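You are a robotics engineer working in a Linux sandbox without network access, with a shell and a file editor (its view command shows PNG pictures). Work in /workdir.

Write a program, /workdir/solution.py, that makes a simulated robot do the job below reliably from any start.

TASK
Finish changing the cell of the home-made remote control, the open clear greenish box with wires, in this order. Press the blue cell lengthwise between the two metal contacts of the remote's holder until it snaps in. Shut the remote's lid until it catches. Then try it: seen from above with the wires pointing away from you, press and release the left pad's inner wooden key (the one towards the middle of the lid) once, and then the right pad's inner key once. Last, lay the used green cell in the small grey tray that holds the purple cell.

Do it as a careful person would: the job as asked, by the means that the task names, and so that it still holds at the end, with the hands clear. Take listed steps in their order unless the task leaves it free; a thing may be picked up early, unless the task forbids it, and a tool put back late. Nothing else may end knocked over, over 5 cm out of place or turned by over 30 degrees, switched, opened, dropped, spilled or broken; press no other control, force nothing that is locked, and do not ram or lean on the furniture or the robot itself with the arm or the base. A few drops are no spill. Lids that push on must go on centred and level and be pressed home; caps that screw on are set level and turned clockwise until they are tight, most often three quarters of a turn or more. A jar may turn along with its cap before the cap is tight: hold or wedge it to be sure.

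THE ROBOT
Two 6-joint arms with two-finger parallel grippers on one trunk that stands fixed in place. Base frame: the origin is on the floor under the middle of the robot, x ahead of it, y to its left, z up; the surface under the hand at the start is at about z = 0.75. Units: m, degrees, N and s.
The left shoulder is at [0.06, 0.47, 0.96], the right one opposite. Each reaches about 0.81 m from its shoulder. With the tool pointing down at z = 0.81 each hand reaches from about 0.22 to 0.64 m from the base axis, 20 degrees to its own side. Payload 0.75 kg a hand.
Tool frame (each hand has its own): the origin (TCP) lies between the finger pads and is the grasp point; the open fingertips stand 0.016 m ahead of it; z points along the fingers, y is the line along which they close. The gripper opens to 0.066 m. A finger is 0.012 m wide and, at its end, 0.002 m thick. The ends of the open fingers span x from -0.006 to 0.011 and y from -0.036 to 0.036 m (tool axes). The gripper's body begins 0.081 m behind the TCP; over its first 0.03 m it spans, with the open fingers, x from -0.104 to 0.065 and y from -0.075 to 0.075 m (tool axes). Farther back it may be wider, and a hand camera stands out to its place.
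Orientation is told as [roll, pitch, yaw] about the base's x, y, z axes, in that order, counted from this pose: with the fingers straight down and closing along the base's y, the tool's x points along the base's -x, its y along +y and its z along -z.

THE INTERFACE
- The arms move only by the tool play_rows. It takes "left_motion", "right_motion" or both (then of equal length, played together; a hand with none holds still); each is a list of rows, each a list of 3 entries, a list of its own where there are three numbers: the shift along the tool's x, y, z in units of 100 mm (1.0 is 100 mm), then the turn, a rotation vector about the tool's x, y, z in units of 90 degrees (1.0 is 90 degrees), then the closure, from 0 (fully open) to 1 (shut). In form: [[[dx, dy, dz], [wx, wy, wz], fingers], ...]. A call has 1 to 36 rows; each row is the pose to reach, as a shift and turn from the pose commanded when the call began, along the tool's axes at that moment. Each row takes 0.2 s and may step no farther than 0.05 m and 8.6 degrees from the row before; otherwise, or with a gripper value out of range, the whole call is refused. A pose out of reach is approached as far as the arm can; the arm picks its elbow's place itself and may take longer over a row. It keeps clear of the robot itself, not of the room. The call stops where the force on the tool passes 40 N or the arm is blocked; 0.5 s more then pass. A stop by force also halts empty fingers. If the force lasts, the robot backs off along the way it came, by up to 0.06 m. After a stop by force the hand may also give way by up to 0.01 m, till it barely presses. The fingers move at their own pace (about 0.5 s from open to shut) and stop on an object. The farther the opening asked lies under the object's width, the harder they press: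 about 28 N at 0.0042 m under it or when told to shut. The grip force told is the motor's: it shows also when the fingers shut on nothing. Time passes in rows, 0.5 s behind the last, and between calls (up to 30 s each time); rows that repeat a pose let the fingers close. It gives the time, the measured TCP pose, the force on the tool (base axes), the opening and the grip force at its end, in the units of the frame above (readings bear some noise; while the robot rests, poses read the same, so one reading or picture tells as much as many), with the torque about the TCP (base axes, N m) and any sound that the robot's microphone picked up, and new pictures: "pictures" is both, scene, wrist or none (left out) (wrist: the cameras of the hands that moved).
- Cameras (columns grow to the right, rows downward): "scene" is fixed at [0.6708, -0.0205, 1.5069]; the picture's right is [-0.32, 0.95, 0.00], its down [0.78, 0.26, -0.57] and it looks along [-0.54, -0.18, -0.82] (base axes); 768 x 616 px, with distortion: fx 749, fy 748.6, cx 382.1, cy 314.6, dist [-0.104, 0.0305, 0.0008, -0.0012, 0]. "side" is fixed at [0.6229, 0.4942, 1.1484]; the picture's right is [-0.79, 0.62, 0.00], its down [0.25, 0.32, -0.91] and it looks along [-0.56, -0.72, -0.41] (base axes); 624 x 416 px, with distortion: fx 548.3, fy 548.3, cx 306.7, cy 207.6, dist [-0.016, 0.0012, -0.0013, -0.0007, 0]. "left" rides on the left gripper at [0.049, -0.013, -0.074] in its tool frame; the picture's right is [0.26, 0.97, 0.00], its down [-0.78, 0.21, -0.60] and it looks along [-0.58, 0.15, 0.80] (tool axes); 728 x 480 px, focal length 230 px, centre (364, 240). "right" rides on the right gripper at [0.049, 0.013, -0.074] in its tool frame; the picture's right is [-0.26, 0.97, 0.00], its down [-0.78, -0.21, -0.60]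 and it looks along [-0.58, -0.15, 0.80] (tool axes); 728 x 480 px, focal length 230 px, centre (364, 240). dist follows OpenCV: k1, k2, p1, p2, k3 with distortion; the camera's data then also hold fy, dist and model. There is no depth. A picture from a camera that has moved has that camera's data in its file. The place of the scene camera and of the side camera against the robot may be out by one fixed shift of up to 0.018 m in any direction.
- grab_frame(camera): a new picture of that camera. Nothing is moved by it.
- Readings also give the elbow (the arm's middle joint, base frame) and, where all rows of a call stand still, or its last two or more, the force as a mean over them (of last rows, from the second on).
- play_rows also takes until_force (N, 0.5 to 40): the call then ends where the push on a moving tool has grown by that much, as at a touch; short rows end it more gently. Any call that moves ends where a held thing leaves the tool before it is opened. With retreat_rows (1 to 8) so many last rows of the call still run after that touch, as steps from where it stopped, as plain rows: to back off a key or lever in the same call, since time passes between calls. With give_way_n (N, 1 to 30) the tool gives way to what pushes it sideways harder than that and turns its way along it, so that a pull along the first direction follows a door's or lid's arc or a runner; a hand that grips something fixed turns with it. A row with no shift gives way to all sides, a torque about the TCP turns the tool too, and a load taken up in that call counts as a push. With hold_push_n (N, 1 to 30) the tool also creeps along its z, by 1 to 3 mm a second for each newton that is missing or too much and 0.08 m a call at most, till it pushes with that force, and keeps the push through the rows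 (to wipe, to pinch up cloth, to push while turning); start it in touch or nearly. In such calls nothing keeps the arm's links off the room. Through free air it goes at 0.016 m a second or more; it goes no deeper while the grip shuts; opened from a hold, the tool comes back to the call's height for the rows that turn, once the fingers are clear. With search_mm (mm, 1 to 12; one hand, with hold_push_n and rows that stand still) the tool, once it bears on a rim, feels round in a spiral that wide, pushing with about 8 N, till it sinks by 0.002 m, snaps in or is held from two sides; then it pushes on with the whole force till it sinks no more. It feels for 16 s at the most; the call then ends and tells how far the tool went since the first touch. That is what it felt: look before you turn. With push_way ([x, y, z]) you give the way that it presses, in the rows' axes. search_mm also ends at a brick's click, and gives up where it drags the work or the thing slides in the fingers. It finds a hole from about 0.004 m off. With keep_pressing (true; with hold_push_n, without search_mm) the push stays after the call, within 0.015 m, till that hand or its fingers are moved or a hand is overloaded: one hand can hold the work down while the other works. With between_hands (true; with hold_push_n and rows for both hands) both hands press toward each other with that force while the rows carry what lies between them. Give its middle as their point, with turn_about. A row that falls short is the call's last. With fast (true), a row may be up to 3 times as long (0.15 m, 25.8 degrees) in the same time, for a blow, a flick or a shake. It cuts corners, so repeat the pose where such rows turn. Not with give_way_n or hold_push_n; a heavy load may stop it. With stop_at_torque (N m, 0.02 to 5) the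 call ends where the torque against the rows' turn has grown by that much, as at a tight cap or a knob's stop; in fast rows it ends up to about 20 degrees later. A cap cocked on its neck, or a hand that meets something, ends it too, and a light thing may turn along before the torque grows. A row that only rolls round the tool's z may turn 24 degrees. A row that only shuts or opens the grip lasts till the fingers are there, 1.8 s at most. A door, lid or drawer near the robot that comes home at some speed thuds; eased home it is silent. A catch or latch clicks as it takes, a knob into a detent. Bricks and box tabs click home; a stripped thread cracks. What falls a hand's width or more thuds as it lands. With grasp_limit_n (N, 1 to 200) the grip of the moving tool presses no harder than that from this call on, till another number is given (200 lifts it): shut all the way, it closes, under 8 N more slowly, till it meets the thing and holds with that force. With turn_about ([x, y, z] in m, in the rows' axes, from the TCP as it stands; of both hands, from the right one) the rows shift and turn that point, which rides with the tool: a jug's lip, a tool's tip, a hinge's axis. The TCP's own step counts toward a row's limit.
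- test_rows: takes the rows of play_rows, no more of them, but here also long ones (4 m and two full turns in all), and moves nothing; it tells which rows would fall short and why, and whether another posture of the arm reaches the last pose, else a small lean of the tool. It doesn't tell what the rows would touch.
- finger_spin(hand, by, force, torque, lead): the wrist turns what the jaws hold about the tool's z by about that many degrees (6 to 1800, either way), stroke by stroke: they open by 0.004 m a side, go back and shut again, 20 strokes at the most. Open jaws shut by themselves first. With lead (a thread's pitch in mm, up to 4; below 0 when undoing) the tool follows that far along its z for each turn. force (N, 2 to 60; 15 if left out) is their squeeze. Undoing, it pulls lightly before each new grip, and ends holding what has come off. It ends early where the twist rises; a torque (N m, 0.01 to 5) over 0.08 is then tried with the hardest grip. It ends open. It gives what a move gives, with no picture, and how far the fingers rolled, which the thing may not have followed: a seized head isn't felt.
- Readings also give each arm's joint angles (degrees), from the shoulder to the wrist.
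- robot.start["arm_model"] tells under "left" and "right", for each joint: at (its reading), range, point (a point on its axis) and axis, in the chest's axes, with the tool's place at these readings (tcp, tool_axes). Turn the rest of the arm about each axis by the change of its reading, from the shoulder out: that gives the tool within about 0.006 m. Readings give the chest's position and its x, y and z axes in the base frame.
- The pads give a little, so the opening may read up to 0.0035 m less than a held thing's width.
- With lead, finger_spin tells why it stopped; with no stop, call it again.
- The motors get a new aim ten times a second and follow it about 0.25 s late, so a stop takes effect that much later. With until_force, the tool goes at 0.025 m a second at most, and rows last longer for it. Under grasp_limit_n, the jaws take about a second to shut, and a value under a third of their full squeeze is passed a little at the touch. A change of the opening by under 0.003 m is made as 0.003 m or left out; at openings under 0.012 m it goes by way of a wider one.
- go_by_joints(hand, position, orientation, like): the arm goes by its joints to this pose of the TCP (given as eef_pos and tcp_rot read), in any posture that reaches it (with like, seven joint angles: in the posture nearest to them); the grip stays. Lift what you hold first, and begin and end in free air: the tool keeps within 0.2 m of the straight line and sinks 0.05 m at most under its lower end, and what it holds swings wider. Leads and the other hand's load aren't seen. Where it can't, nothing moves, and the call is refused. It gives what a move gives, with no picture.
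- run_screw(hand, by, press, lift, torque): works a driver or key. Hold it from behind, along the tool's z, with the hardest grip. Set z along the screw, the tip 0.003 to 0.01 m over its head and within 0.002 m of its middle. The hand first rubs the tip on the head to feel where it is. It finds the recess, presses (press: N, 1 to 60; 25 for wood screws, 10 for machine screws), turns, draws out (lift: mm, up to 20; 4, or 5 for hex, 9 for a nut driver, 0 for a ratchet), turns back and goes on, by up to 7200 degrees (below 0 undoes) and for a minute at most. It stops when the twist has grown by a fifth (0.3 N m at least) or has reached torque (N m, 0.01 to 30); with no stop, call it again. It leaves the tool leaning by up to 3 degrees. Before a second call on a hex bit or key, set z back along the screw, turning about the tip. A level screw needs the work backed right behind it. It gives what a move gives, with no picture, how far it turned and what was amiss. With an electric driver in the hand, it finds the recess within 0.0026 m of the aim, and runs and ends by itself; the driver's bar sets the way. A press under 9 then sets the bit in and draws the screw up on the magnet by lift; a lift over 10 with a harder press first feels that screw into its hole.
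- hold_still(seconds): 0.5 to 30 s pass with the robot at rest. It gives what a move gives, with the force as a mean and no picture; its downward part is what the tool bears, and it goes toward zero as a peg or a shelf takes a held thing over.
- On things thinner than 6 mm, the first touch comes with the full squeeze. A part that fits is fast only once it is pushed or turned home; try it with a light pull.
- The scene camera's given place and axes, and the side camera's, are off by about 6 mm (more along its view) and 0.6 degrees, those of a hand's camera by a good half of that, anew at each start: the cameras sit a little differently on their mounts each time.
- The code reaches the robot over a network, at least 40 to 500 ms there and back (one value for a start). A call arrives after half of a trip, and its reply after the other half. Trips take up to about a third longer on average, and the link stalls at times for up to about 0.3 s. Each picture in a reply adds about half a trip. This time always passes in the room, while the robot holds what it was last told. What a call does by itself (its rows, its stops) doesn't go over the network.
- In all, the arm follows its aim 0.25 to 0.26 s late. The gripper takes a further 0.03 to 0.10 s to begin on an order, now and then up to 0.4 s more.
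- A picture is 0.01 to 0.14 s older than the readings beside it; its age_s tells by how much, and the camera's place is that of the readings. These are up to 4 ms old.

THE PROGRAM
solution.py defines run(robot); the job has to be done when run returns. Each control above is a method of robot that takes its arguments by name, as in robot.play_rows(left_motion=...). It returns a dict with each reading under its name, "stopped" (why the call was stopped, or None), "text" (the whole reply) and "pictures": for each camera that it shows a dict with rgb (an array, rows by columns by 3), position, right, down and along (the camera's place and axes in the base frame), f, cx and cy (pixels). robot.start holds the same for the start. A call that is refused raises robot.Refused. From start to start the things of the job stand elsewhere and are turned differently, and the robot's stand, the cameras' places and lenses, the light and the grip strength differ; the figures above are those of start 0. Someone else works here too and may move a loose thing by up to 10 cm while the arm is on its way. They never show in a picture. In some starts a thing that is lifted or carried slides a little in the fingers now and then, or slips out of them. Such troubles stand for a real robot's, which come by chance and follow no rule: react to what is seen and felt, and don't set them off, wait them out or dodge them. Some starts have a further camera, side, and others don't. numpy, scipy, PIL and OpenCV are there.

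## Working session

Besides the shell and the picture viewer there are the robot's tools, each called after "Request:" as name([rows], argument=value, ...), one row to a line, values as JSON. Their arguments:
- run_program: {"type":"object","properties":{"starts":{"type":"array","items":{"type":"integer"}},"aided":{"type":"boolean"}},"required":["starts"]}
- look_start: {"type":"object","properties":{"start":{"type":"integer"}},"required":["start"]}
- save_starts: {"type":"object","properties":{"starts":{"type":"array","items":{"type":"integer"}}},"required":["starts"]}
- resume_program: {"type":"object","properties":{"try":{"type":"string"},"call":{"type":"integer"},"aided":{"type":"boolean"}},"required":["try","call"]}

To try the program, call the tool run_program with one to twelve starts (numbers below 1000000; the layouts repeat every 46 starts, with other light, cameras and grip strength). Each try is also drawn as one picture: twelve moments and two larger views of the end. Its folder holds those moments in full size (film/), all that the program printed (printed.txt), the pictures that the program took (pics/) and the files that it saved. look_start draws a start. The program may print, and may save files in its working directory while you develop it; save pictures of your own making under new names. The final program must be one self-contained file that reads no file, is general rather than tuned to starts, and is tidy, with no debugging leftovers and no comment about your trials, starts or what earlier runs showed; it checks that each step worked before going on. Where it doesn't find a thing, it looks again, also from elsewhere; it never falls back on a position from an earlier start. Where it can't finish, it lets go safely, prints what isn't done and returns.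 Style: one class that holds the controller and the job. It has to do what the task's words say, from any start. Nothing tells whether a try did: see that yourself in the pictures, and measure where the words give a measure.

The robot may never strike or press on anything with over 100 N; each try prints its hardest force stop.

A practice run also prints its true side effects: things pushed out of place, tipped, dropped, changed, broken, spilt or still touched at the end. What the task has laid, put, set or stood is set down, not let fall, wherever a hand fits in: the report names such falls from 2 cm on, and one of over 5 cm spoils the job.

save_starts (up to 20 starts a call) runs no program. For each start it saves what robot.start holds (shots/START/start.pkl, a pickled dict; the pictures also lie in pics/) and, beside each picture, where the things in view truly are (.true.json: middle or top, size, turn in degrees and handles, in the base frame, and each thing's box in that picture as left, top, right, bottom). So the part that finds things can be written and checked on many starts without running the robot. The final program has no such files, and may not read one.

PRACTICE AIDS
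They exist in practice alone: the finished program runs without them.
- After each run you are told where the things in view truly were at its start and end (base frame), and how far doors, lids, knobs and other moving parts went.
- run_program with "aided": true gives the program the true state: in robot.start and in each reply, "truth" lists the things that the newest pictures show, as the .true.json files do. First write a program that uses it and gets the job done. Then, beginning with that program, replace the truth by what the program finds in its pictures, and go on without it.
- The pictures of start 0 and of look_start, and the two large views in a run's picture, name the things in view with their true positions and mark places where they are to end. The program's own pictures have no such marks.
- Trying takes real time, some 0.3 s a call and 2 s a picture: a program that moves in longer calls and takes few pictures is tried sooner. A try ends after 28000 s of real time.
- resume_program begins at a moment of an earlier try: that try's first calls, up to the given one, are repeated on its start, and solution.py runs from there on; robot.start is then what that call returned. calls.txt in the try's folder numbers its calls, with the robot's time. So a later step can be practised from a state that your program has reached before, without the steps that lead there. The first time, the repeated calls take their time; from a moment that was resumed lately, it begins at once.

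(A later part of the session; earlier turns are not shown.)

```bash
cd /workdir; ls; wc -l src/*; cat build.sh
```

```text
__pycache__
arm.py
ba.pkl
ba.py
base.py
build.sh
c1.py
c2.py
c3.py
c4.py
c5.py
c6.py
dbg.py
e3.py
e4.py
e5.py
ed.py
fing2.py
geo.py
l1.py
l2.py
l3.py
lag.pkl
lg.py
lib.py
lid.pkl
m0.py
mkmodels.py
model.pkl
old
picks.pkl
pics
red.py
refine.log
refine.py
refine2.py
res.py
rlid.py
rtray.py
runs
s1.py
s10.py
s2.py
s3.py
s4.py
s5.py
s6.py
s7.py
s8.py
s9.py
sheet.py
shots
show.py
shutviews.pkl
solution.py
src
start0
t1.py
t2.py
t3.py
t4.py
t5.py
t6.py
t7.py
t8.py
t9.py
tray.pkl
v
views.pkl
views.py
vis.py
x1.py
x2.py
x3.py
   56 src/10_geometry.py
   90 src/20_pictures.py
   60 src/25_fingers.py
  113 src/30_cells.py
  184 src/35_align.py
   51 src/37_models.py
   79 src/38_models.py
  128 src/40_arm.py
   85 src/50_plan.py
  643 src/60_job.py
 1489 total
#!/bin/bash
cd /workdir; cat src/*.py > lib.py; if [ -n "$1" ]; then cat lib.py "$@" > solution.py; else cp lib.py solution.py; fi; python -m py_compile solution.py
```

```bash
cd /workdir; cat src/60_job.py | sed -n 1,420p
```

```text
# ---------------------------------------------------------------- the controller and the job

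NAMES = {'remote': 'the remote', 'tray': 'the tray', 'blue': 'the blue cell', 'green': 'the green cell'}
OUTLOOKS = ((0.36, 0.13, 0), (0.5, 0.14, 0), (0.42, 0.2, 150), (0.34, 0.03, -80))
TRIES = 6


class CellChange:
    """Changes the remote's cell. A step that meets a setback raises RuntimeError and is begun anew."""

    def __init__(self, robot):
        self.robot = robot
        self.arms = []
        start = robot.start
        for name in HANDS:
            model = start['arm_model'][name]
            shoulder, elbow, wrist, tcp = (np.array(model['point'] + [model['tcp']]) + start['chest position'])[[1, 3, 5, 7]]
            mount = inv(view_of(start['pictures'][name]).pose) @ tool_pose(start[name + '_eef_pos'], start[name + '_tcp_rot'])
            self.arms.append(SimpleNamespace(
                name=name, side=np.sign(shoulder[1]), shoulder=shoulder, upper=norm(elbow - shoulder), fore=norm(wrist - elbow),
                hand=norm(tcp - wrist), closure=0.0, told_mount=mount, mount=mount, parked=False, held=None,
                lag=np.radians([[-0.15, 0.4, 0.4, -0.3, -0.2, -0.1], [0.15, 2.8, 0.6, 0.3, 0.2, 0.1]])))
        self.outlooks = [(camera, None) for camera in ('scene', 'side') if camera in start['pictures']]
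        self.outlooks += [(arm, tool_pose((x, y * arm.side, 0.97), (0, 0, yaw * arm.side)))
                          for x, y, yaw in OUTLOOKS for arm in self.arms]
        self.next_outlook = {name: cycle(self.outlooks) for name in NAMES}
        self.places, self.rests = {}, {}
        self.lid, self.loaded, self.heard = LID_OPEN, False, ''
        self.read(start)

    # ------------------------------------------------------------ moving

    def read(self, reply):
        for arm in self.arms:
            arm.at = tool_pose(reply[arm.name + '_eef_pos'], reply[arm.name + '_tcp_rot'])
            arm.opening, arm.joints = reply[arm.name + '_opening'], list(reply[arm.name + '_joint angles'])
        self.heard += reply.get('heard') or ''
        return reply

    def take_over(self, arm):
        """Makes the commanded pose, from which rows are counted, a known one."""
        arm.aim = arm.at
        angles = Rotation.from_matrix(arm.at[:3, :3] @ DOWN).as_euler('xyz', degrees=True)
        self.read(self.robot.go_by_joints(hand=arm.name, position=arm.at[:3, 3].tolist(), orientation=angles.tolist(),
                                          like=arm.joints))

    def play(self, arm, aims, gap=None):
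        """Commands these poses one after the other, with the fingers gap apart; gives why that was stopped, if it was."""
        if gap is not None:
            arm.closure = float(np.clip(1 - gap / OPEN_GAP, 0, 1))
        aims, arm.parked = list(aims), False
        while aims:
            rows, last, back = [], arm.aim, inv(arm.aim)
            while aims and len(rows) < 36 and norm(rotvec(back @ last)) < 2.8:
                step = inv(last) @ aims[0]
                parts = np.ceil(max(norm(step[:3, 3]) / 0.045, norm(rotvec(step)) / 0.14))
                last = aims.pop(0) if parts <= 1 else last @ rigid(step[:3, 3] / parts, rotvec(step) / parts)
                row = back @ last
                rows.append([(row[:3, 3] * 10).tolist(), (rotvec(row) * 2 / np.pi).tolist(), arm.closure])
            arm.aim = last
            reply = self.read(self.robot.play_rows(**{arm.name + '_motion': rows}, pictures='none'))
            if reply['stopped'] or any('out of reach' in key for key in reply):
                self.take_over(arm)
            if reply['stopped'] and (arm.held or 'left the tool' not in reply['stopped']):
                return reply['stopped']
        return None

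    def move(self, arm, *goals, pace=0.03, gap=None):
        self.follow(arm, way_through(arm, arm.at, goals, pace), gap)

    def follow(self, arm, poses, gap=None):
        """Takes the tool through the poses and learns from where it lands how far its joints lag."""
        aims, travel = aims_for(arm, poses)
        stopped = self.play(arm, [pose_of(arm, q) for q in aims + aims[-1:]], gap)
        if stopped:
            raise RuntimeError(f'the {arm.name} arm was stopped ({stopped})')
        seen = joints_of(arm, arm.at) - joints_of(arm, arm.aim)
        for joint in np.nonzero(np.abs(travel) > 0.01)[0]:
            way = int(travel[joint] < 0)
            arm.lag[way, joint] += 0.5 * np.clip(seen[joint] - arm.lag[way, joint], -0.01, 0.01)

    def set_gap(self, arm, gap):
        self.play(arm, [arm.aim] * 3, gap)

    def rise(self, arm, height):
        """Draws the hand back along its fingers till their tips are this high over the table."""
        missing = TABLE + height - carry(arm.at, TIP)[2]
        if missing > 0.006:
            self.move(arm, leaned(arm, arm.at @ rigid((0, 0, missing / arm.at[2, 2]))), pace=0.012)

    def park(self, arm):
        if not arm.parked:
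            self.rise(arm, HOVER)
            self.move(arm, tool_pose((0.3, 0.42 * arm.side, 1.0), (0, 0, 0)), pace=0.04, gap=OPEN_GAP)
            arm.parked = True

    def travel(self, arm, goal, gap=None):
        """Goes to a pose clear of the remote's lid, with the other arm out of the way; a held cell is watched on the way."""
        for other in self.arms:
            if other is not arm:
                self.park(other)
        self.rise(arm, CARRY_HEIGHT if arm.held else min(HOVER, carry(goal, TIP)[2] - TABLE))
        goals = route(arm, goal, max(gap or 0, arm.opening), self.obstacles(), self.lid_middle())
        if not arm.held:
            return self.move(arm, *goals, gap=gap)
        poses = way_through(arm, arm.at, goals, 0.018)
        for first in range(0, len(poses), 6):
            if first:
                self.look(arm)
            self.move(arm, *poses[first:first + 6], pace=0.02)

    def lid_middle(self):
        return carry(self.places.get('remote', np.eye(4)), lid_point(self.lid, 0.04, 0))

    def obstacles(self):
        if 'remote' not in self.places:
            return PLATFORM
        return np.vstack([PLATFORM, carry(self.places['remote'], np.vstack([BOX_POINTS, carry(lid_pose(self.lid), LID_POINTS)]))])

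    def approach(self, arm, name, goal, lifts, tolerance, gap=None):
        """Closes in on a thing by stages and looks again at each; goal(lift) is the tool's pose by its latest place.

        The tolerance is along the tool's axes.
        """
        stage = 0
        for _ in range(len(lifts) + 7):
            span = stretch(arm, goal(0))
            if stage == 0:
                self.travel(arm, leaned(arm, goal(lifts[0]), span, span), gap)
            else:
                self.follow(arm, fine_way(arm, arm.at, goal(lifts[stage]), span, 0.008))
            self.track(arm, name)
            miss = carry(inv(arm.at) @ goal(lifts[stage]), TIP) - TIP
            if norm(miss) > 0.01 + lifts[stage] / 4:
                stage = 0
            elif stage + 1 < len(lifts):
                stage += 1
            elif all(np.abs(miss) < tolerance):
                return
            else:
                tolerance = 1.4 * tolerance
        raise RuntimeError(f'the hand did not settle at {NAMES[name]}')

    def push(self, arm, contact, force):
        """Goes on to the pose contact, presses the remote with a force and comes back in one call; gives what was heard."""
        down = fine_way(arm, arm.at, contact, stretch(arm, arm.at), 0.004)
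        bottom = joints_of(arm, down[-1])
        back = joint_way(arm, bottom, joints_of(arm, arm.at) - 0.02 * SHOULDER, 0.008)
        aims, turn = aims_for(arm, down + back)[0], len(aims_for(arm, down)[0])
        give = give_of(arm, bottom, -force * self.places['remote'][:3, 2])
        aims[turn:turn] = [aims[turn - 1] + share * give for share in (0.25, 0.5, 0.75, 1, 1, 1, 0.5)]
        earlier = len(self.heard)
        if self.play(arm, [pose_of(arm, q) for q in aims + aims[-1:]]):
            self.move(arm, back[-1], pace=0.008)
        return self.heard[earlier:]

    # ------------------------------------------------------------ looking

    def grab(self, camera):
        return view_of(self.robot.grab_frame(camera=camera)['pictures'][camera])

    def look(self, arm):
        """A picture of the hand's camera; it also tells how a held cell lies in the fingers now."""
        view = arm.view = self.grab(arm.name)
        arm.at = view.tool = view.pose @ arm.told_mount
        view.pose = view.tool @ inv(arm.mount)
        mask_fingers(view, arm.mount, arm.opening)
        if arm.held:
            self.check_grip(arm, view)
            mask_out(view, cell_outline(view, arm.mount @ arm.held.cell)[0])
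        return view

    def calibrate(self, arm):
        """Finds how the camera sits on the hand by looking at the fingers against a wall."""
        gaps = (OPEN_GAP, 0.03)
        for pitch, yaw in ((-55, 0), (-65, 35), (-45, -25)):
            self.move(arm, tool_pose((0.45, 0.3 * arm.side, 1.05), (0, pitch, yaw * arm.side)), pace=0.04)
            views = []
            for gap in gaps:
                self.set_gap(arm, gap)
                views.append(self.grab(arm.name))
            mount, share = fit_mount(views, gaps, arm.told_mount)
            if share > 0.75:
                arm.mount = mount
                return

    def find(self, view, name):
        """Seeks a thing in a picture, first where it was; notes its place and tells whether it was found."""
        known = self.places.get(name)
        place = self.find_cell(view, name, known) if name in HUES else self.find_model(view, name, known)
        if place is not None:
            self.places[name] = place
        return place is not None

    def find_cell(self, view, colour, known):
        if known is None:
            return next(iter(cells_in(view, colour)), None)
        level = level_cell(known[:3, 3], known[:3, 0] * (1, 1, 0))
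        place, share, visible = fit_cell([view], colour, level, (0.004, 0.004, 0.007, 0.06, 0.1))
        if share < 0.75 or visible < 0.3:
            others = [other for other in cells_in(view, colour) if norm(other[:3, 3] - known[:3, 3]) < 0.15]
            if others:
                place = others[0]
            elif share < 0.3 or visible < 0.3 or not has_colour(view, place, colour):
                return None
        return level_cell(place[:3, 3], place[:3, 0] * np.sign(place[:3, 0] @ known[:3, 0]))

    def find_model(self, view, name, known):
        def rated(place, score):
            if name == 'tray':
                score += 0.17 if has_colour(view, place @ rigid(PURPLE_AT), 'purple') else -0.17
            return place, score * (abs(place[2, 3] - TABLE) < 0.06 and place[2, 2] > 0.7)

        model = TRAY if name == 'tray' else remote_model(self.lid)
        if name == 'remote' and self.lid > LID_AJAR:
            view = without_cell(view, 'blue')
        found = [] if known is None else [rated(*align(view, model, known, [0.006] * 3 + [0.03] * 3, (0.003, 0.0015, 0.0007)))]
        if not found or found[0][1] < 0.55:
            found.append(search(view, model, [place for place, _ in found], rated))
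        scores = [score + 0.1 * (known is not None and index == 0) for index, (_, score) in enumerate(found)]
        return found[np.argmax(scores)][0] if max(scores) > 0.48 else None

    def track(self, arm, name):
        if not self.find(self.look(arm), name):
            del self.places[name]
            raise RuntimeError(f'{NAMES[name]} is not where it was')
        return self.places[name]

    def survey(self, name):
        """Seeks a thing from one outlook after another, going on where the last search for it left off."""
        for camera, pose in islice(self.next_outlook[name], len(self.outlooks)):
            if pose is None:
                for arm in self.arms:
                    self.park(arm)
            else:
                self.travel(camera, reachable(camera, pose), OPEN_GAP)
            if self.find(self.grab(camera) if pose is None else self.look(camera), name):
                return
        raise RuntimeError(f'{NAMES[name]} was not found')

    def handiest(self, name, points, across=(1, 0, 0)):
        """The arm that works most easily at these points of a thing, and the side for its camera: across or opposite."""
        def cost(choice):
            arm, side = choice
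            poses = [self.places[name] @ tip_at(point, side) for point in points]
            turn = norm(rotvec(inv(arm.at) @ poses[0]))
            return max(strain(arm, pose) + stretch(arm, pose) for pose in poses) + 0.1 * arm.parked + 0.03 * turn

        return min(((arm, np.multiply(sign, across)) for arm in self.arms for sign in (1, -1)), key=cost)

    def hover(self, arm, name, across):
        """Looks at a thing from above, with the camera on the side across."""
        point = (*(self.places[name][:2, 3] + 0.015 * across[:2]), TABLE + HOVER)
        self.travel(arm, reachable(arm, tip_at(point, across)), OPEN_GAP)
        return self.track(arm, name)

    def inspect(self, name):
        """Finds a thing if its place is not known, and takes a close look at it, past the lid; gives the arm that looked."""
        if name not in self.places:
            self.survey(name)
        for _ in range(3):
            arm, side = self.handiest(name, [(0, 0, 0)])
            before = self.places[name]
            across = before[:3, :3] @ side
            if name == 'blue':
                away = (before[:3, 3] - self.lid_middle()) * (1, 1, 0)
                across = unit(away) if norm(away) < 0.11 else across
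            if norm(self.hover(arm, name, across)[:3, 3] - before[:3, 3]) < 0.045:
                break
        self.next_outlook[name] = cycle(self.outlooks)
        return arm

    def find_plus_end(self, arm):
        """Lets the blue cell's x axis point to its plus end; looks from more sides while that is in doubt."""
        across, lead = arm.at[:3, 0], groove_lead(arm.view, self.places['blue'])
        for turn in (0.9, -0.9, 2.0, -2.0):
            if abs(lead) < 0.1:
                place = self.hover(arm, 'blue', carry(rigid(turn=(0, 0, turn)), across))
                lead += groove_lead(arm.view, place)
        self.places['blue'] = self.places['blue'] @ rigid(turn=(0, 0, np.pi * (lead < 0)))

    # ------------------------------------------------------------ handling a cell

    def check_grip(self, arm, view):
        """Makes sure that the cell is still held well, and measures how it lies between the fingers."""
        held = arm.held
        if not 0.009 < arm.opening < 0.0145:
            self.give_up_cell(arm)
            raise RuntimeError(f'{NAMES[held.colour]} has left the fingers')
        cell, share, _ = fit_cell([view], held.colour, view.tool @ held.taken, (0.003, 0.0007, 0.0015, 0.06, 0.01))
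        if share < 0.7:
            cell, share, _ = fit_cell([view], held.colour, view.tool @ held.cell, (0.008, 0.0007, 0.004, 0.2, 0.01),
                                      (16, 12, 8, 5, 3, 2))
            held.taken = inv(view.tool) @ cell if share > 0.7 else held.taken
        if share > 0.5:
            held.cell = inv(view.tool) @ cell
        slide = inv(held.first) @ held.cell
        if held.firm and (share < 0.35 or abs(slide[2, 0]) > 0.2 or slide[2, 3] < -0.004):
            held.firm = False
            raise RuntimeError(f'{NAMES[held.colour]} has slid in the fingers')

    def give_up_cell(self, arm):
        place = arm.at @ arm.held.cell
        self.places[arm.held.colour], arm.held = level_cell(place[:3, 3], place[:3, 0]), None

    def awkwardness(self, places, gap, grips=GRIPS):
        """For each arm and each grip, how awkward it is on a cell at the best of these places."""
        obstacles = self.obstacles()
        return np.array([[min(easiest_roll(arm, place, grip, gap, obstacles)[0] for place in places) for grip in grips]
                         for arm in self.arms])

    def pick_gap(self, colour):
        """How far the fingers open for a cell: less where it lies in the remote."""
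        inside = 'remote' in self.places and all(np.abs((inv(self.places['remote']) @ self.places[colour])[:2, 3]) < mm(50, 38))
        return BERTHS['remote'].gap if inside else PICK_GAP

    def pick(self, colour, costs):
        """Takes a cell with the arm and the grip that cost least; gives the arm."""
        index, choice = np.unravel_index(costs.argmin(), costs.shape)
        arm, grip, planned = self.arms[index], GRIPS[choice], self.places[colour]
        gap = self.pick_gap(colour)
        roll = easiest_roll(arm, planned, grip, gap, self.obstacles())[1]

        def goal(lift):
            place = self.places[colour]
            if norm(place[:3, 3] - planned[:3, 3]) > 0.045 or place[:3, 0] @ planned[:3, 0] < 0.9:
                raise RuntimeError(f'{NAMES[colour]} has moved')
            return leaned(arm, holding(place, rigid((0, 0, lift + 0.002 * (gap < PICK_GAP))) @ grip, roll))

        self.approach(arm, colour, goal, (0.1, 0.05, 0.02, 0), mm(6, 3, 2.2), gap)
        cell = inv(arm.view.tool) @ self.places[colour]
        cell = level_cell(cell[:3, 3] * (1, 0, 1), cell[:3, 0] * (1, 0, 1), (0, 0, -1))
        self.set_gap(arm, 0)
        arm.held = SimpleNamespace(colour=colour, cell=cell, taken=cell, first=cell, firm=True)
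        if gap == PICK_GAP:
            self.rests[colour] = self.places[colour]
        self.rise(arm, CARRY_HEIGHT)
        self.look(arm)
        return arm

    def let_go(self, arm, gap):
        """Opens the fingers, but not so far that they jam between the walls round them, and lifts them."""
        self.give_up_cell(arm)
        self.set_gap(arm, gap)
        if arm.opening < gap - 0.0015:
            self.set_gap(arm, 0.0148)
        self.rise(arm, 0.05)

    def put(self, arm, name):
        """Lays the held cell in the remote's holder or in the tray."""
        berth, obstacles = BERTHS[name], self.obstacles()
        (cost, roll), target = min(((easiest_roll(arm, self.places[name] @ place, inv(arm.held.cell), berth.gap, obstacles), place)
                                    for place in berth.places), key=lambda one: one[0])

        def goal(lift):
            aside = rigid(np.multiply(berth.lead, lift > 0.02))
            pose = self.places[name] @ aside @ holding(target, rigid((0, 0, lift)) @ inv(arm.held.cell), roll)
            if lift < 0.02 and strain(arm, pose) > cost + 25:
                raise RuntimeError(f'{NAMES[name]} has moved out of reach for this grip')
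            return leaned(arm, pose, about=arm.held.cell[:3, 3])

        for _ in range(4):
            self.approach(arm, name, goal, berth.lifts, berth.tolerance)
            if name == 'tray' or self.ease_in(arm):
                return self.let_go(arm, berth.gap)
        raise RuntimeError('the blue cell did not go between the contacts')

    def ease_in(self, arm):
        """Swings the lowered minus end against its contact and keeps it there while the cell sinks; tells whether it is in."""
        remote, poses = self.places['remote'], [arm.at]
        hand = inv(remote) @ arm.at
        middle = carry(hand, arm.held.cell[:3, 3])
        for spot in EASE_WAY:
            pose = rigid(spot - middle) @ turned(hand, (0, (middle - spot)[0] / arm.hand, 0), middle)
            spare = max(0, RAIL_TOP - fingertips(pose, arm.opening)[:, 2].min())
            poses += fine_way(arm, poses[-1], remote @ rigid((0, 0, spare)) @ pose, stretch(arm, arm.at), 0.0015, np.inf)
        self.follow(arm, poses[1:])
        cell = inv(self.track(arm, 'remote')) @ arm.at @ arm.held.cell
        return abs(cell[0, 3] - SEAT[0]) < 0.002 and cell[2, 3] < 0.0175 and cell[2, 0] > -0.07

    def free_spot(self, view, level, arms):
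        """A bare place on the table that these arms reach well."""
        points, seen, taken = bare_table(view, level)
        room = cKDTree(np.vstack([points[taken | ~seen], self.obstacles()])[:, :2]).query(points[:, :2])[0]
        far = np.max([norm(points[:, :2] - arm.shoulder[:2], axis=1) for arm in arms], axis=0)
        cost = (np.maximum(0, 0.055 - room) / 0.01) ** 2 + (np.maximum(0, far - 0.54) / 0.03) ** 2
        cost += (np.maximum(0, 0.3 - points[:, 0]) / 0.02) ** 2 + norm(points - view.pose[:3, 3], axis=1)
        return points[cost.argmin()]

    def set_down(self, arm, place):
        """Lays the held cell on the table."""
        grip = inv(arm.held.cell if arm.held.firm else arm.held.first)
        roll = easiest_roll(arm, place, grip, PICK_GAP, self.obstacles())[1]
        above, near, down = (reachable(arm, rigid((0, 0, lift)) @ holding(place, grip, roll))
                             for lift in (CARRY_HEIGHT, 0.012, -0.003))
        self.travel(arm, above)
        self.look(arm)
        self.move(arm, near, pace=0.008)
        self.play(arm, [pose_of(arm, q) for q in aims_for(arm, way_between(arm, arm.at, down, 0.003) + [down])[0]])
        self.let_go(arm, 0.03)

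    def bring(self, colour, name):
        """Takes a cell to its berth; where no one grip suits both ends of the way, it is laid down in between."""
        berths = [self.places[name] @ place for place in BERTHS[name].places]
        here, there = self.awkwardness([self.places[colour]], self.pick_gap(colour)), self.awkwardness(berths, BERTHS[name].gap)
        if (here + there).min() > here.min() + there.min() + 2.5:
            first, second = self.arms[here.min(1).argmin()], self.arms[there.min(1).argmin()]
            for arm in self.arms:
                self.park(arm)
            spot = self.free_spot(self.grab('scene'), TABLE, (first, second))
            swing = np.subtract(*(np.arctan2(*(point - second.shoulder)[1::-1]) for point in (spot, berths[0][:3, 3])))
            spot = level_cell((*spot[:2], self.places[colour][2, 3]), carry(rigid(turn=(0, 0, swing)), berths[0][:3, 0] * (1, 1, 0)))
            self.set_down(self.pick(colour, here + self.awkwardness([spot], PICK_GAP)), spot)
            here = self.awkwardness([self.places[colour]], PICK_GAP)
        arm = self.pick(colour, here + there)
        self.put(arm, name)
        return arm

    def cell_in(self, arm, colour, name):
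        """The cell's pose in the frame of the remote or the tray, both taken from the hand's last picture."""
```

```bash
cd /workdir; cat src/60_job.py | sed -n 420,645p
```

```text
        """The cell's pose in the frame of the remote or the tray, both taken from the hand's last picture."""
        if not self.find(arm.view, colour):
            self.places.pop(colour, None)
            self.loaded &= colour != 'blue'
            raise RuntimeError(f'{NAMES[colour]} is not in {NAMES[name]}')
        return inv(self.places[name]) @ self.places[colour]

    # ------------------------------------------------------------ making room

    def clear_leads(self, name):
        """Looks at the remote or the tray and takes off the leads that lie in the way; gives the arm that looked."""
        for left in range(4, -1, -1):
            arm = self.inspect(name)
            crossings = leads_over(arm.view, self.places[name], CLEARINGS[name].ridges)
            if len(crossings) < 4 or not left:
                return arm
            self.pull_lead(name, crossings)

    def pull_lead(self, name, crossings):
        """Pinches a lead between its crossings and lays it down beside the thing."""
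        clearing = CLEARINGS[name]
        middle = (crossings.min(0) + crossings.max(0)) / 2
        way = unit(middle - clearing.source)
        grip = (middle - clearing.inward * way) * (1, 1, 0) + (0, 0, clearing.height)
        arm, side = self.handiest(name, [grip, grip + 0.06 * way], np.cross((0, 0, 1), way))

        def goal(lift, out=0.0):
            pose = leaned(arm, self.places[name] @ tip_at(grip + out * way + (0, 0, lift), side))
            low = fingertips(inv(self.places[name]) @ pose, clearing.gap)[:, 2].min()
            return rigid((clearing.height + lift - low) * self.places[name][:3, 2]) @ pose

        self.approach(arm, name, goal, (0.06, 0.03, 0.012, 0), mm(4, 4, 1), clearing.gap)
        self.set_gap(arm, 0)
        self.move(arm, goal(0.012), goal(0.012, 0.06), goal(-0.003, 0.065), pace=0.006)
        self.set_gap(arm, 0.02)
        self.rise(arm, HOVER)

    def uncover_cell(self):
        """Looks at the blue cell, and draws the remote forward while its lid is in the way; gives the arm that looked."""
        for left in range(2, -1, -1):
            arm, cell = self.inspect('blue'), self.places['blue']
            under = self.pick_gap('blue') == PICK_GAP and norm((cell[:3, 3] - self.lid_middle())[:2]) < 0.07
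            if not (left and under and self.awkwardness([cell], PICK_GAP).min() > 3):
                return arm
            arm, side = self.handiest('remote', [SEAT])

            def goal(lift, ahead=0.0):
                return leaned(arm, self.places['remote'] @ tip_at(SEAT + (0, ahead, lift - 0.003), side))

            self.approach(arm, 'remote', goal, (0.06, 0.03, 0.012, 0), mm(5, 3, 2), 0)
            self.move(arm, goal(0, 0.035), goal(0, 0.03), pace=0.004)
            self.rise(arm, HOVER)
            self.inspect('remote')

    # ------------------------------------------------------------ the steps of the job

    def load_cell(self):
        arm = self.clear_leads('remote')
        if not self.loaded:
            self.find_plus_end(self.uncover_cell())
            arm = self.bring('blue', 'remote')
            self.loaded = True
        cell = self.measure_cell(arm)
        for force in (12, 17, 22, 27):
            if on_holder(cell) and not ('snap' in self.heard and cell[2, 3] < SEAT[2] + 0.003):
                cell = self.measure_cell(self.press_cell(cell, force))
        if not on_holder(cell) or cell[2, 3] > SEAT[2] + (0.003 if 'snap' in self.heard else 0.0013):
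            self.loaded = False
            raise RuntimeError('the blue cell did not snap in' if on_holder(cell) else 'the blue cell lies askew on the holder')

    def measure_cell(self, arm):
        """The blue cell's pose in the remote, from two pictures taken side by side."""
        views = []
        for shift, gap in ((mm(0, 4, 20), 0.025), (mm(0, 50, 0), 0)):
            back = rigid(self.places['remote'][:3, :3] @ shift) @ arm.at @ rigid((-0.01, 0, 0))
            self.move(arm, reachable(arm, back), pace=0.012, gap=gap)
            place = self.track(arm, 'remote')
            views.append(SimpleNamespace(**{**vars(arm.view), 'pose': inv(place) @ arm.view.pose}))
            if len(views) == 1:
                cell = self.cell_in(arm, 'blue', 'remote')
        sight = cell[:3, 3] - views[0].pose[:3, 3]
        cell[:3, 3] += sight * (SEAT[2] + 0.004 - cell[2, 3]) / sight[2]
        return fit_cell(views, 'blue', cell, (0.003, 0.003, 0.006, 0.2, 0.05))[0]

    def press_cell(self, cell, force):
        """Presses the cell down with the fingers a little apart, towards its raised end; gives the arm."""
        raised = np.clip(cell[2, 0] * np.sign(cell[0, 0]) * 0.2, -0.014, 0.014)
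        seat = rigid(SEAT + (raised, 0, 0))
        grips = [rigid((0, 0, GRIP_DEPTH + 0.006)) @ grip for grip in GRIPS if abs(carry(grip, TIP)[0]) < 0.005]
        costs = self.awkwardness([self.places['remote'] @ seat], PRESS_GAP, grips)
        costs += [[0.5 * arm.parked + 0.1 * norm(rotvec(inv(arm.at) @ self.places['remote'] @ grip)) for grip in grips] for arm in self.arms]
        index, choice = np.unravel_index(costs.argmin(), costs.shape)
        arm, grip = self.arms[index], grips[choice]
        roll = easiest_roll(arm, self.places['remote'] @ seat, grip, PRESS_GAP, self.obstacles())[1]

        def goal(lift):
            return leaned(arm, self.places['remote'] @ rigid((0, 0, lift)) @ holding(seat, grip, roll), PRESS_STRETCH)

        self.approach(arm, 'remote', goal, (0.035, 0.022, 0.013), mm(4, 1.5, 4), PRESS_GAP)
        self.push(arm, goal(0), force)
        return arm

    def shut_lid(self):
        self.clear_leads('remote')
        arm, side = self.handiest('remote', [lid_point(LID_OPEN, 0.06, 0.01), CATCH])
        self.raise_lid(arm, side)
        self.swing_lid(arm, side)
        for force in (10, 16, 22):
            heard = self.press(arm, side, CATCH, force)
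            self.lid = 0.0
            if 'click' in heard:
                self.rise(arm, 0.06)
                self.track(arm, 'remote')
                return
        raise RuntimeError('the lid did not catch')

    def raise_lid(self, arm, side):
        """Stands the lid up between both fingers, since a push from behind would only slide the light remote along."""
        end = self.places['remote'] @ lid_pose(np.radians(80)) @ tip_at(HINGE + mm(2, 36, 3), side, (0, -1, 0))
        hand = inv(self.places['remote']) @ leaned(arm, end, PRESS_STRETCH)
        forward = hand[:3, 1] * np.sign(hand[1, 1])

        def straddle(angle, lift=0.0):
            inner, outer = lid_point(angle, 0.036, 0.002), lid_point(angle, LID_DEPTH, LID_THICKNESS)
            gap = (inner - outer) @ forward
            point = inner - gap / 2 * forward - lift * hand[:3, 2] + 0.008 * hand[0, 2] * np.array([1, 0, 0])
            return leaned(arm, self.places['remote'] @ tip_at(point, hand[:3, 0], hand[:3, 2])), max(gap, LID_THICKNESS) + 0.002

        self.approach(arm, 'remote', lambda lift: straddle(LID_OPEN, lift)[0], (0.065, 0.035, 0), mm(4, 5, 5), 0.052)
        for angle in np.linspace(LID_OPEN, np.arctan2(-hand[2, 2], -hand[1, 2]), 6):
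            pose, gap = straddle(angle)
            self.move(arm, pose, pace=0.004, gap=gap)
        self.set_gap(arm, 0.035)
        self.rise(arm, HOVER)

    def swing_lid(self, arm, side):
        """Pushes the lid along its arc with the shut fingers."""
        def behind(angle, lift=0.0):
            return leaned(arm, self.places['remote'] @ tip_at(lid_point(np.radians(angle), 0.06, 0.01) + (0, 0, lift), side))

        start = self.track(arm, 'remote')
        self.move(arm, behind(135, 0.055), gap=0)
        self.move(arm, behind(135), pace=0.012)
        for first, last in ((125, 75), (68, 45), (38, 14)):
            self.move(arm, *(behind(angle) for angle in np.linspace(first, last, 5)), pace=0.006)
            self.lid = np.radians(last)
            if norm(self.track(arm, 'remote')[:3, 3] - start[:3, 3]) > 0.02:
                self.lid = LID_OPEN
                raise RuntimeError('the remote slid along instead of shutting')
        self.lid = np.radians(5)

    def press(self, arm, side, point, force):
        """Presses a point of the lid with the shut fingers and releases it; gives what was heard."""
        def goal(lift):
            place = self.places['remote']
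            pose = leaned(arm, place @ tip_at(point + (0, 0, lift), side), PRESS_STRETCH)
            corners = fingertips(pose, 0)
            weights = np.exp(-(corners - corners[0]) @ place[:3, 2] / 0.001)
            return rigid(carry(pose, TIP) - weights @ corners / weights.sum()) @ pose

        self.approach(arm, 'remote', goal, (0.04, 0.022, 0.011), mm(2.5, 2.5, 5), 0)
        return self.push(arm, goal(0), force)

    def try_key(self, pad):
        if 'remote' not in self.places:
            self.inspect('remote')
        arm, side = self.handiest('remote', list(INNER_KEYS.values()))
        for force in (8, 12, 16):
            if 'click' in self.press(arm, side, INNER_KEYS[pad], force):
                return
        raise RuntimeError('the key did not click')

    def store_cell(self):
        self.clear_leads('tray')
        self.inspect('green')
        arm = self.bring('green', 'tray')
        self.set_gap(arm, OPEN_GAP)
        self.track(arm, 'tray')
        if any(np.abs(self.cell_in(arm, 'green', 'tray')[:3, 3]) > mm(18, 30, 19)):
            raise RuntimeError('the green cell does not lie in the tray')

    def prepare(self):
        for arm in self.arms:
            self.take_over(arm)
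            self.calibrate(arm)
            self.park(arm)

    def recover(self):
        """Lays down what is still held and lifts the hands."""
        for arm in self.arms:
            if arm.held and arm.opening > 0.009:
                self.set_down(arm, self.rests[arm.held.colour])
            arm.held = None
            self.rise(arm, HOVER)

    def attempt(self, step):
        """Tries a step several times; gives the last setback if it never worked."""
        for again in range(TRIES):
            try:
                if again:
                    self.recover()
                return step()
            except (RuntimeError, ValueError, LookupError, cv2.error, self.robot.Refused) as error:
                setback = str(error)
                print(f'Setback: {setback}.')
        return setback

    def run(self):
        steps = [('get the arms ready', self.prepare),
                 ('press the blue cell into the holder', self.load_cell),
                 ('shut the lid', self.shut_lid),
                 ("press the left pad's inner key", lambda: self.try_key('left')),
                 ("press the right pad's inner key", lambda: self.try_key('right')),
                 ('lay the green cell in the tray', self.store_cell)]
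        while steps and self.attempt(steps[0][1]) is None:
            steps.pop(0)
        self.attempt(self.recover)
        for arm in self.arms:
            self.attempt(lambda: self.park(arm))
        print('Not done: ' + '; '.join(name for name, _ in steps) + '.' if steps else 'The job is done.')


def run(robot):
    CellChange(robot).run()
```

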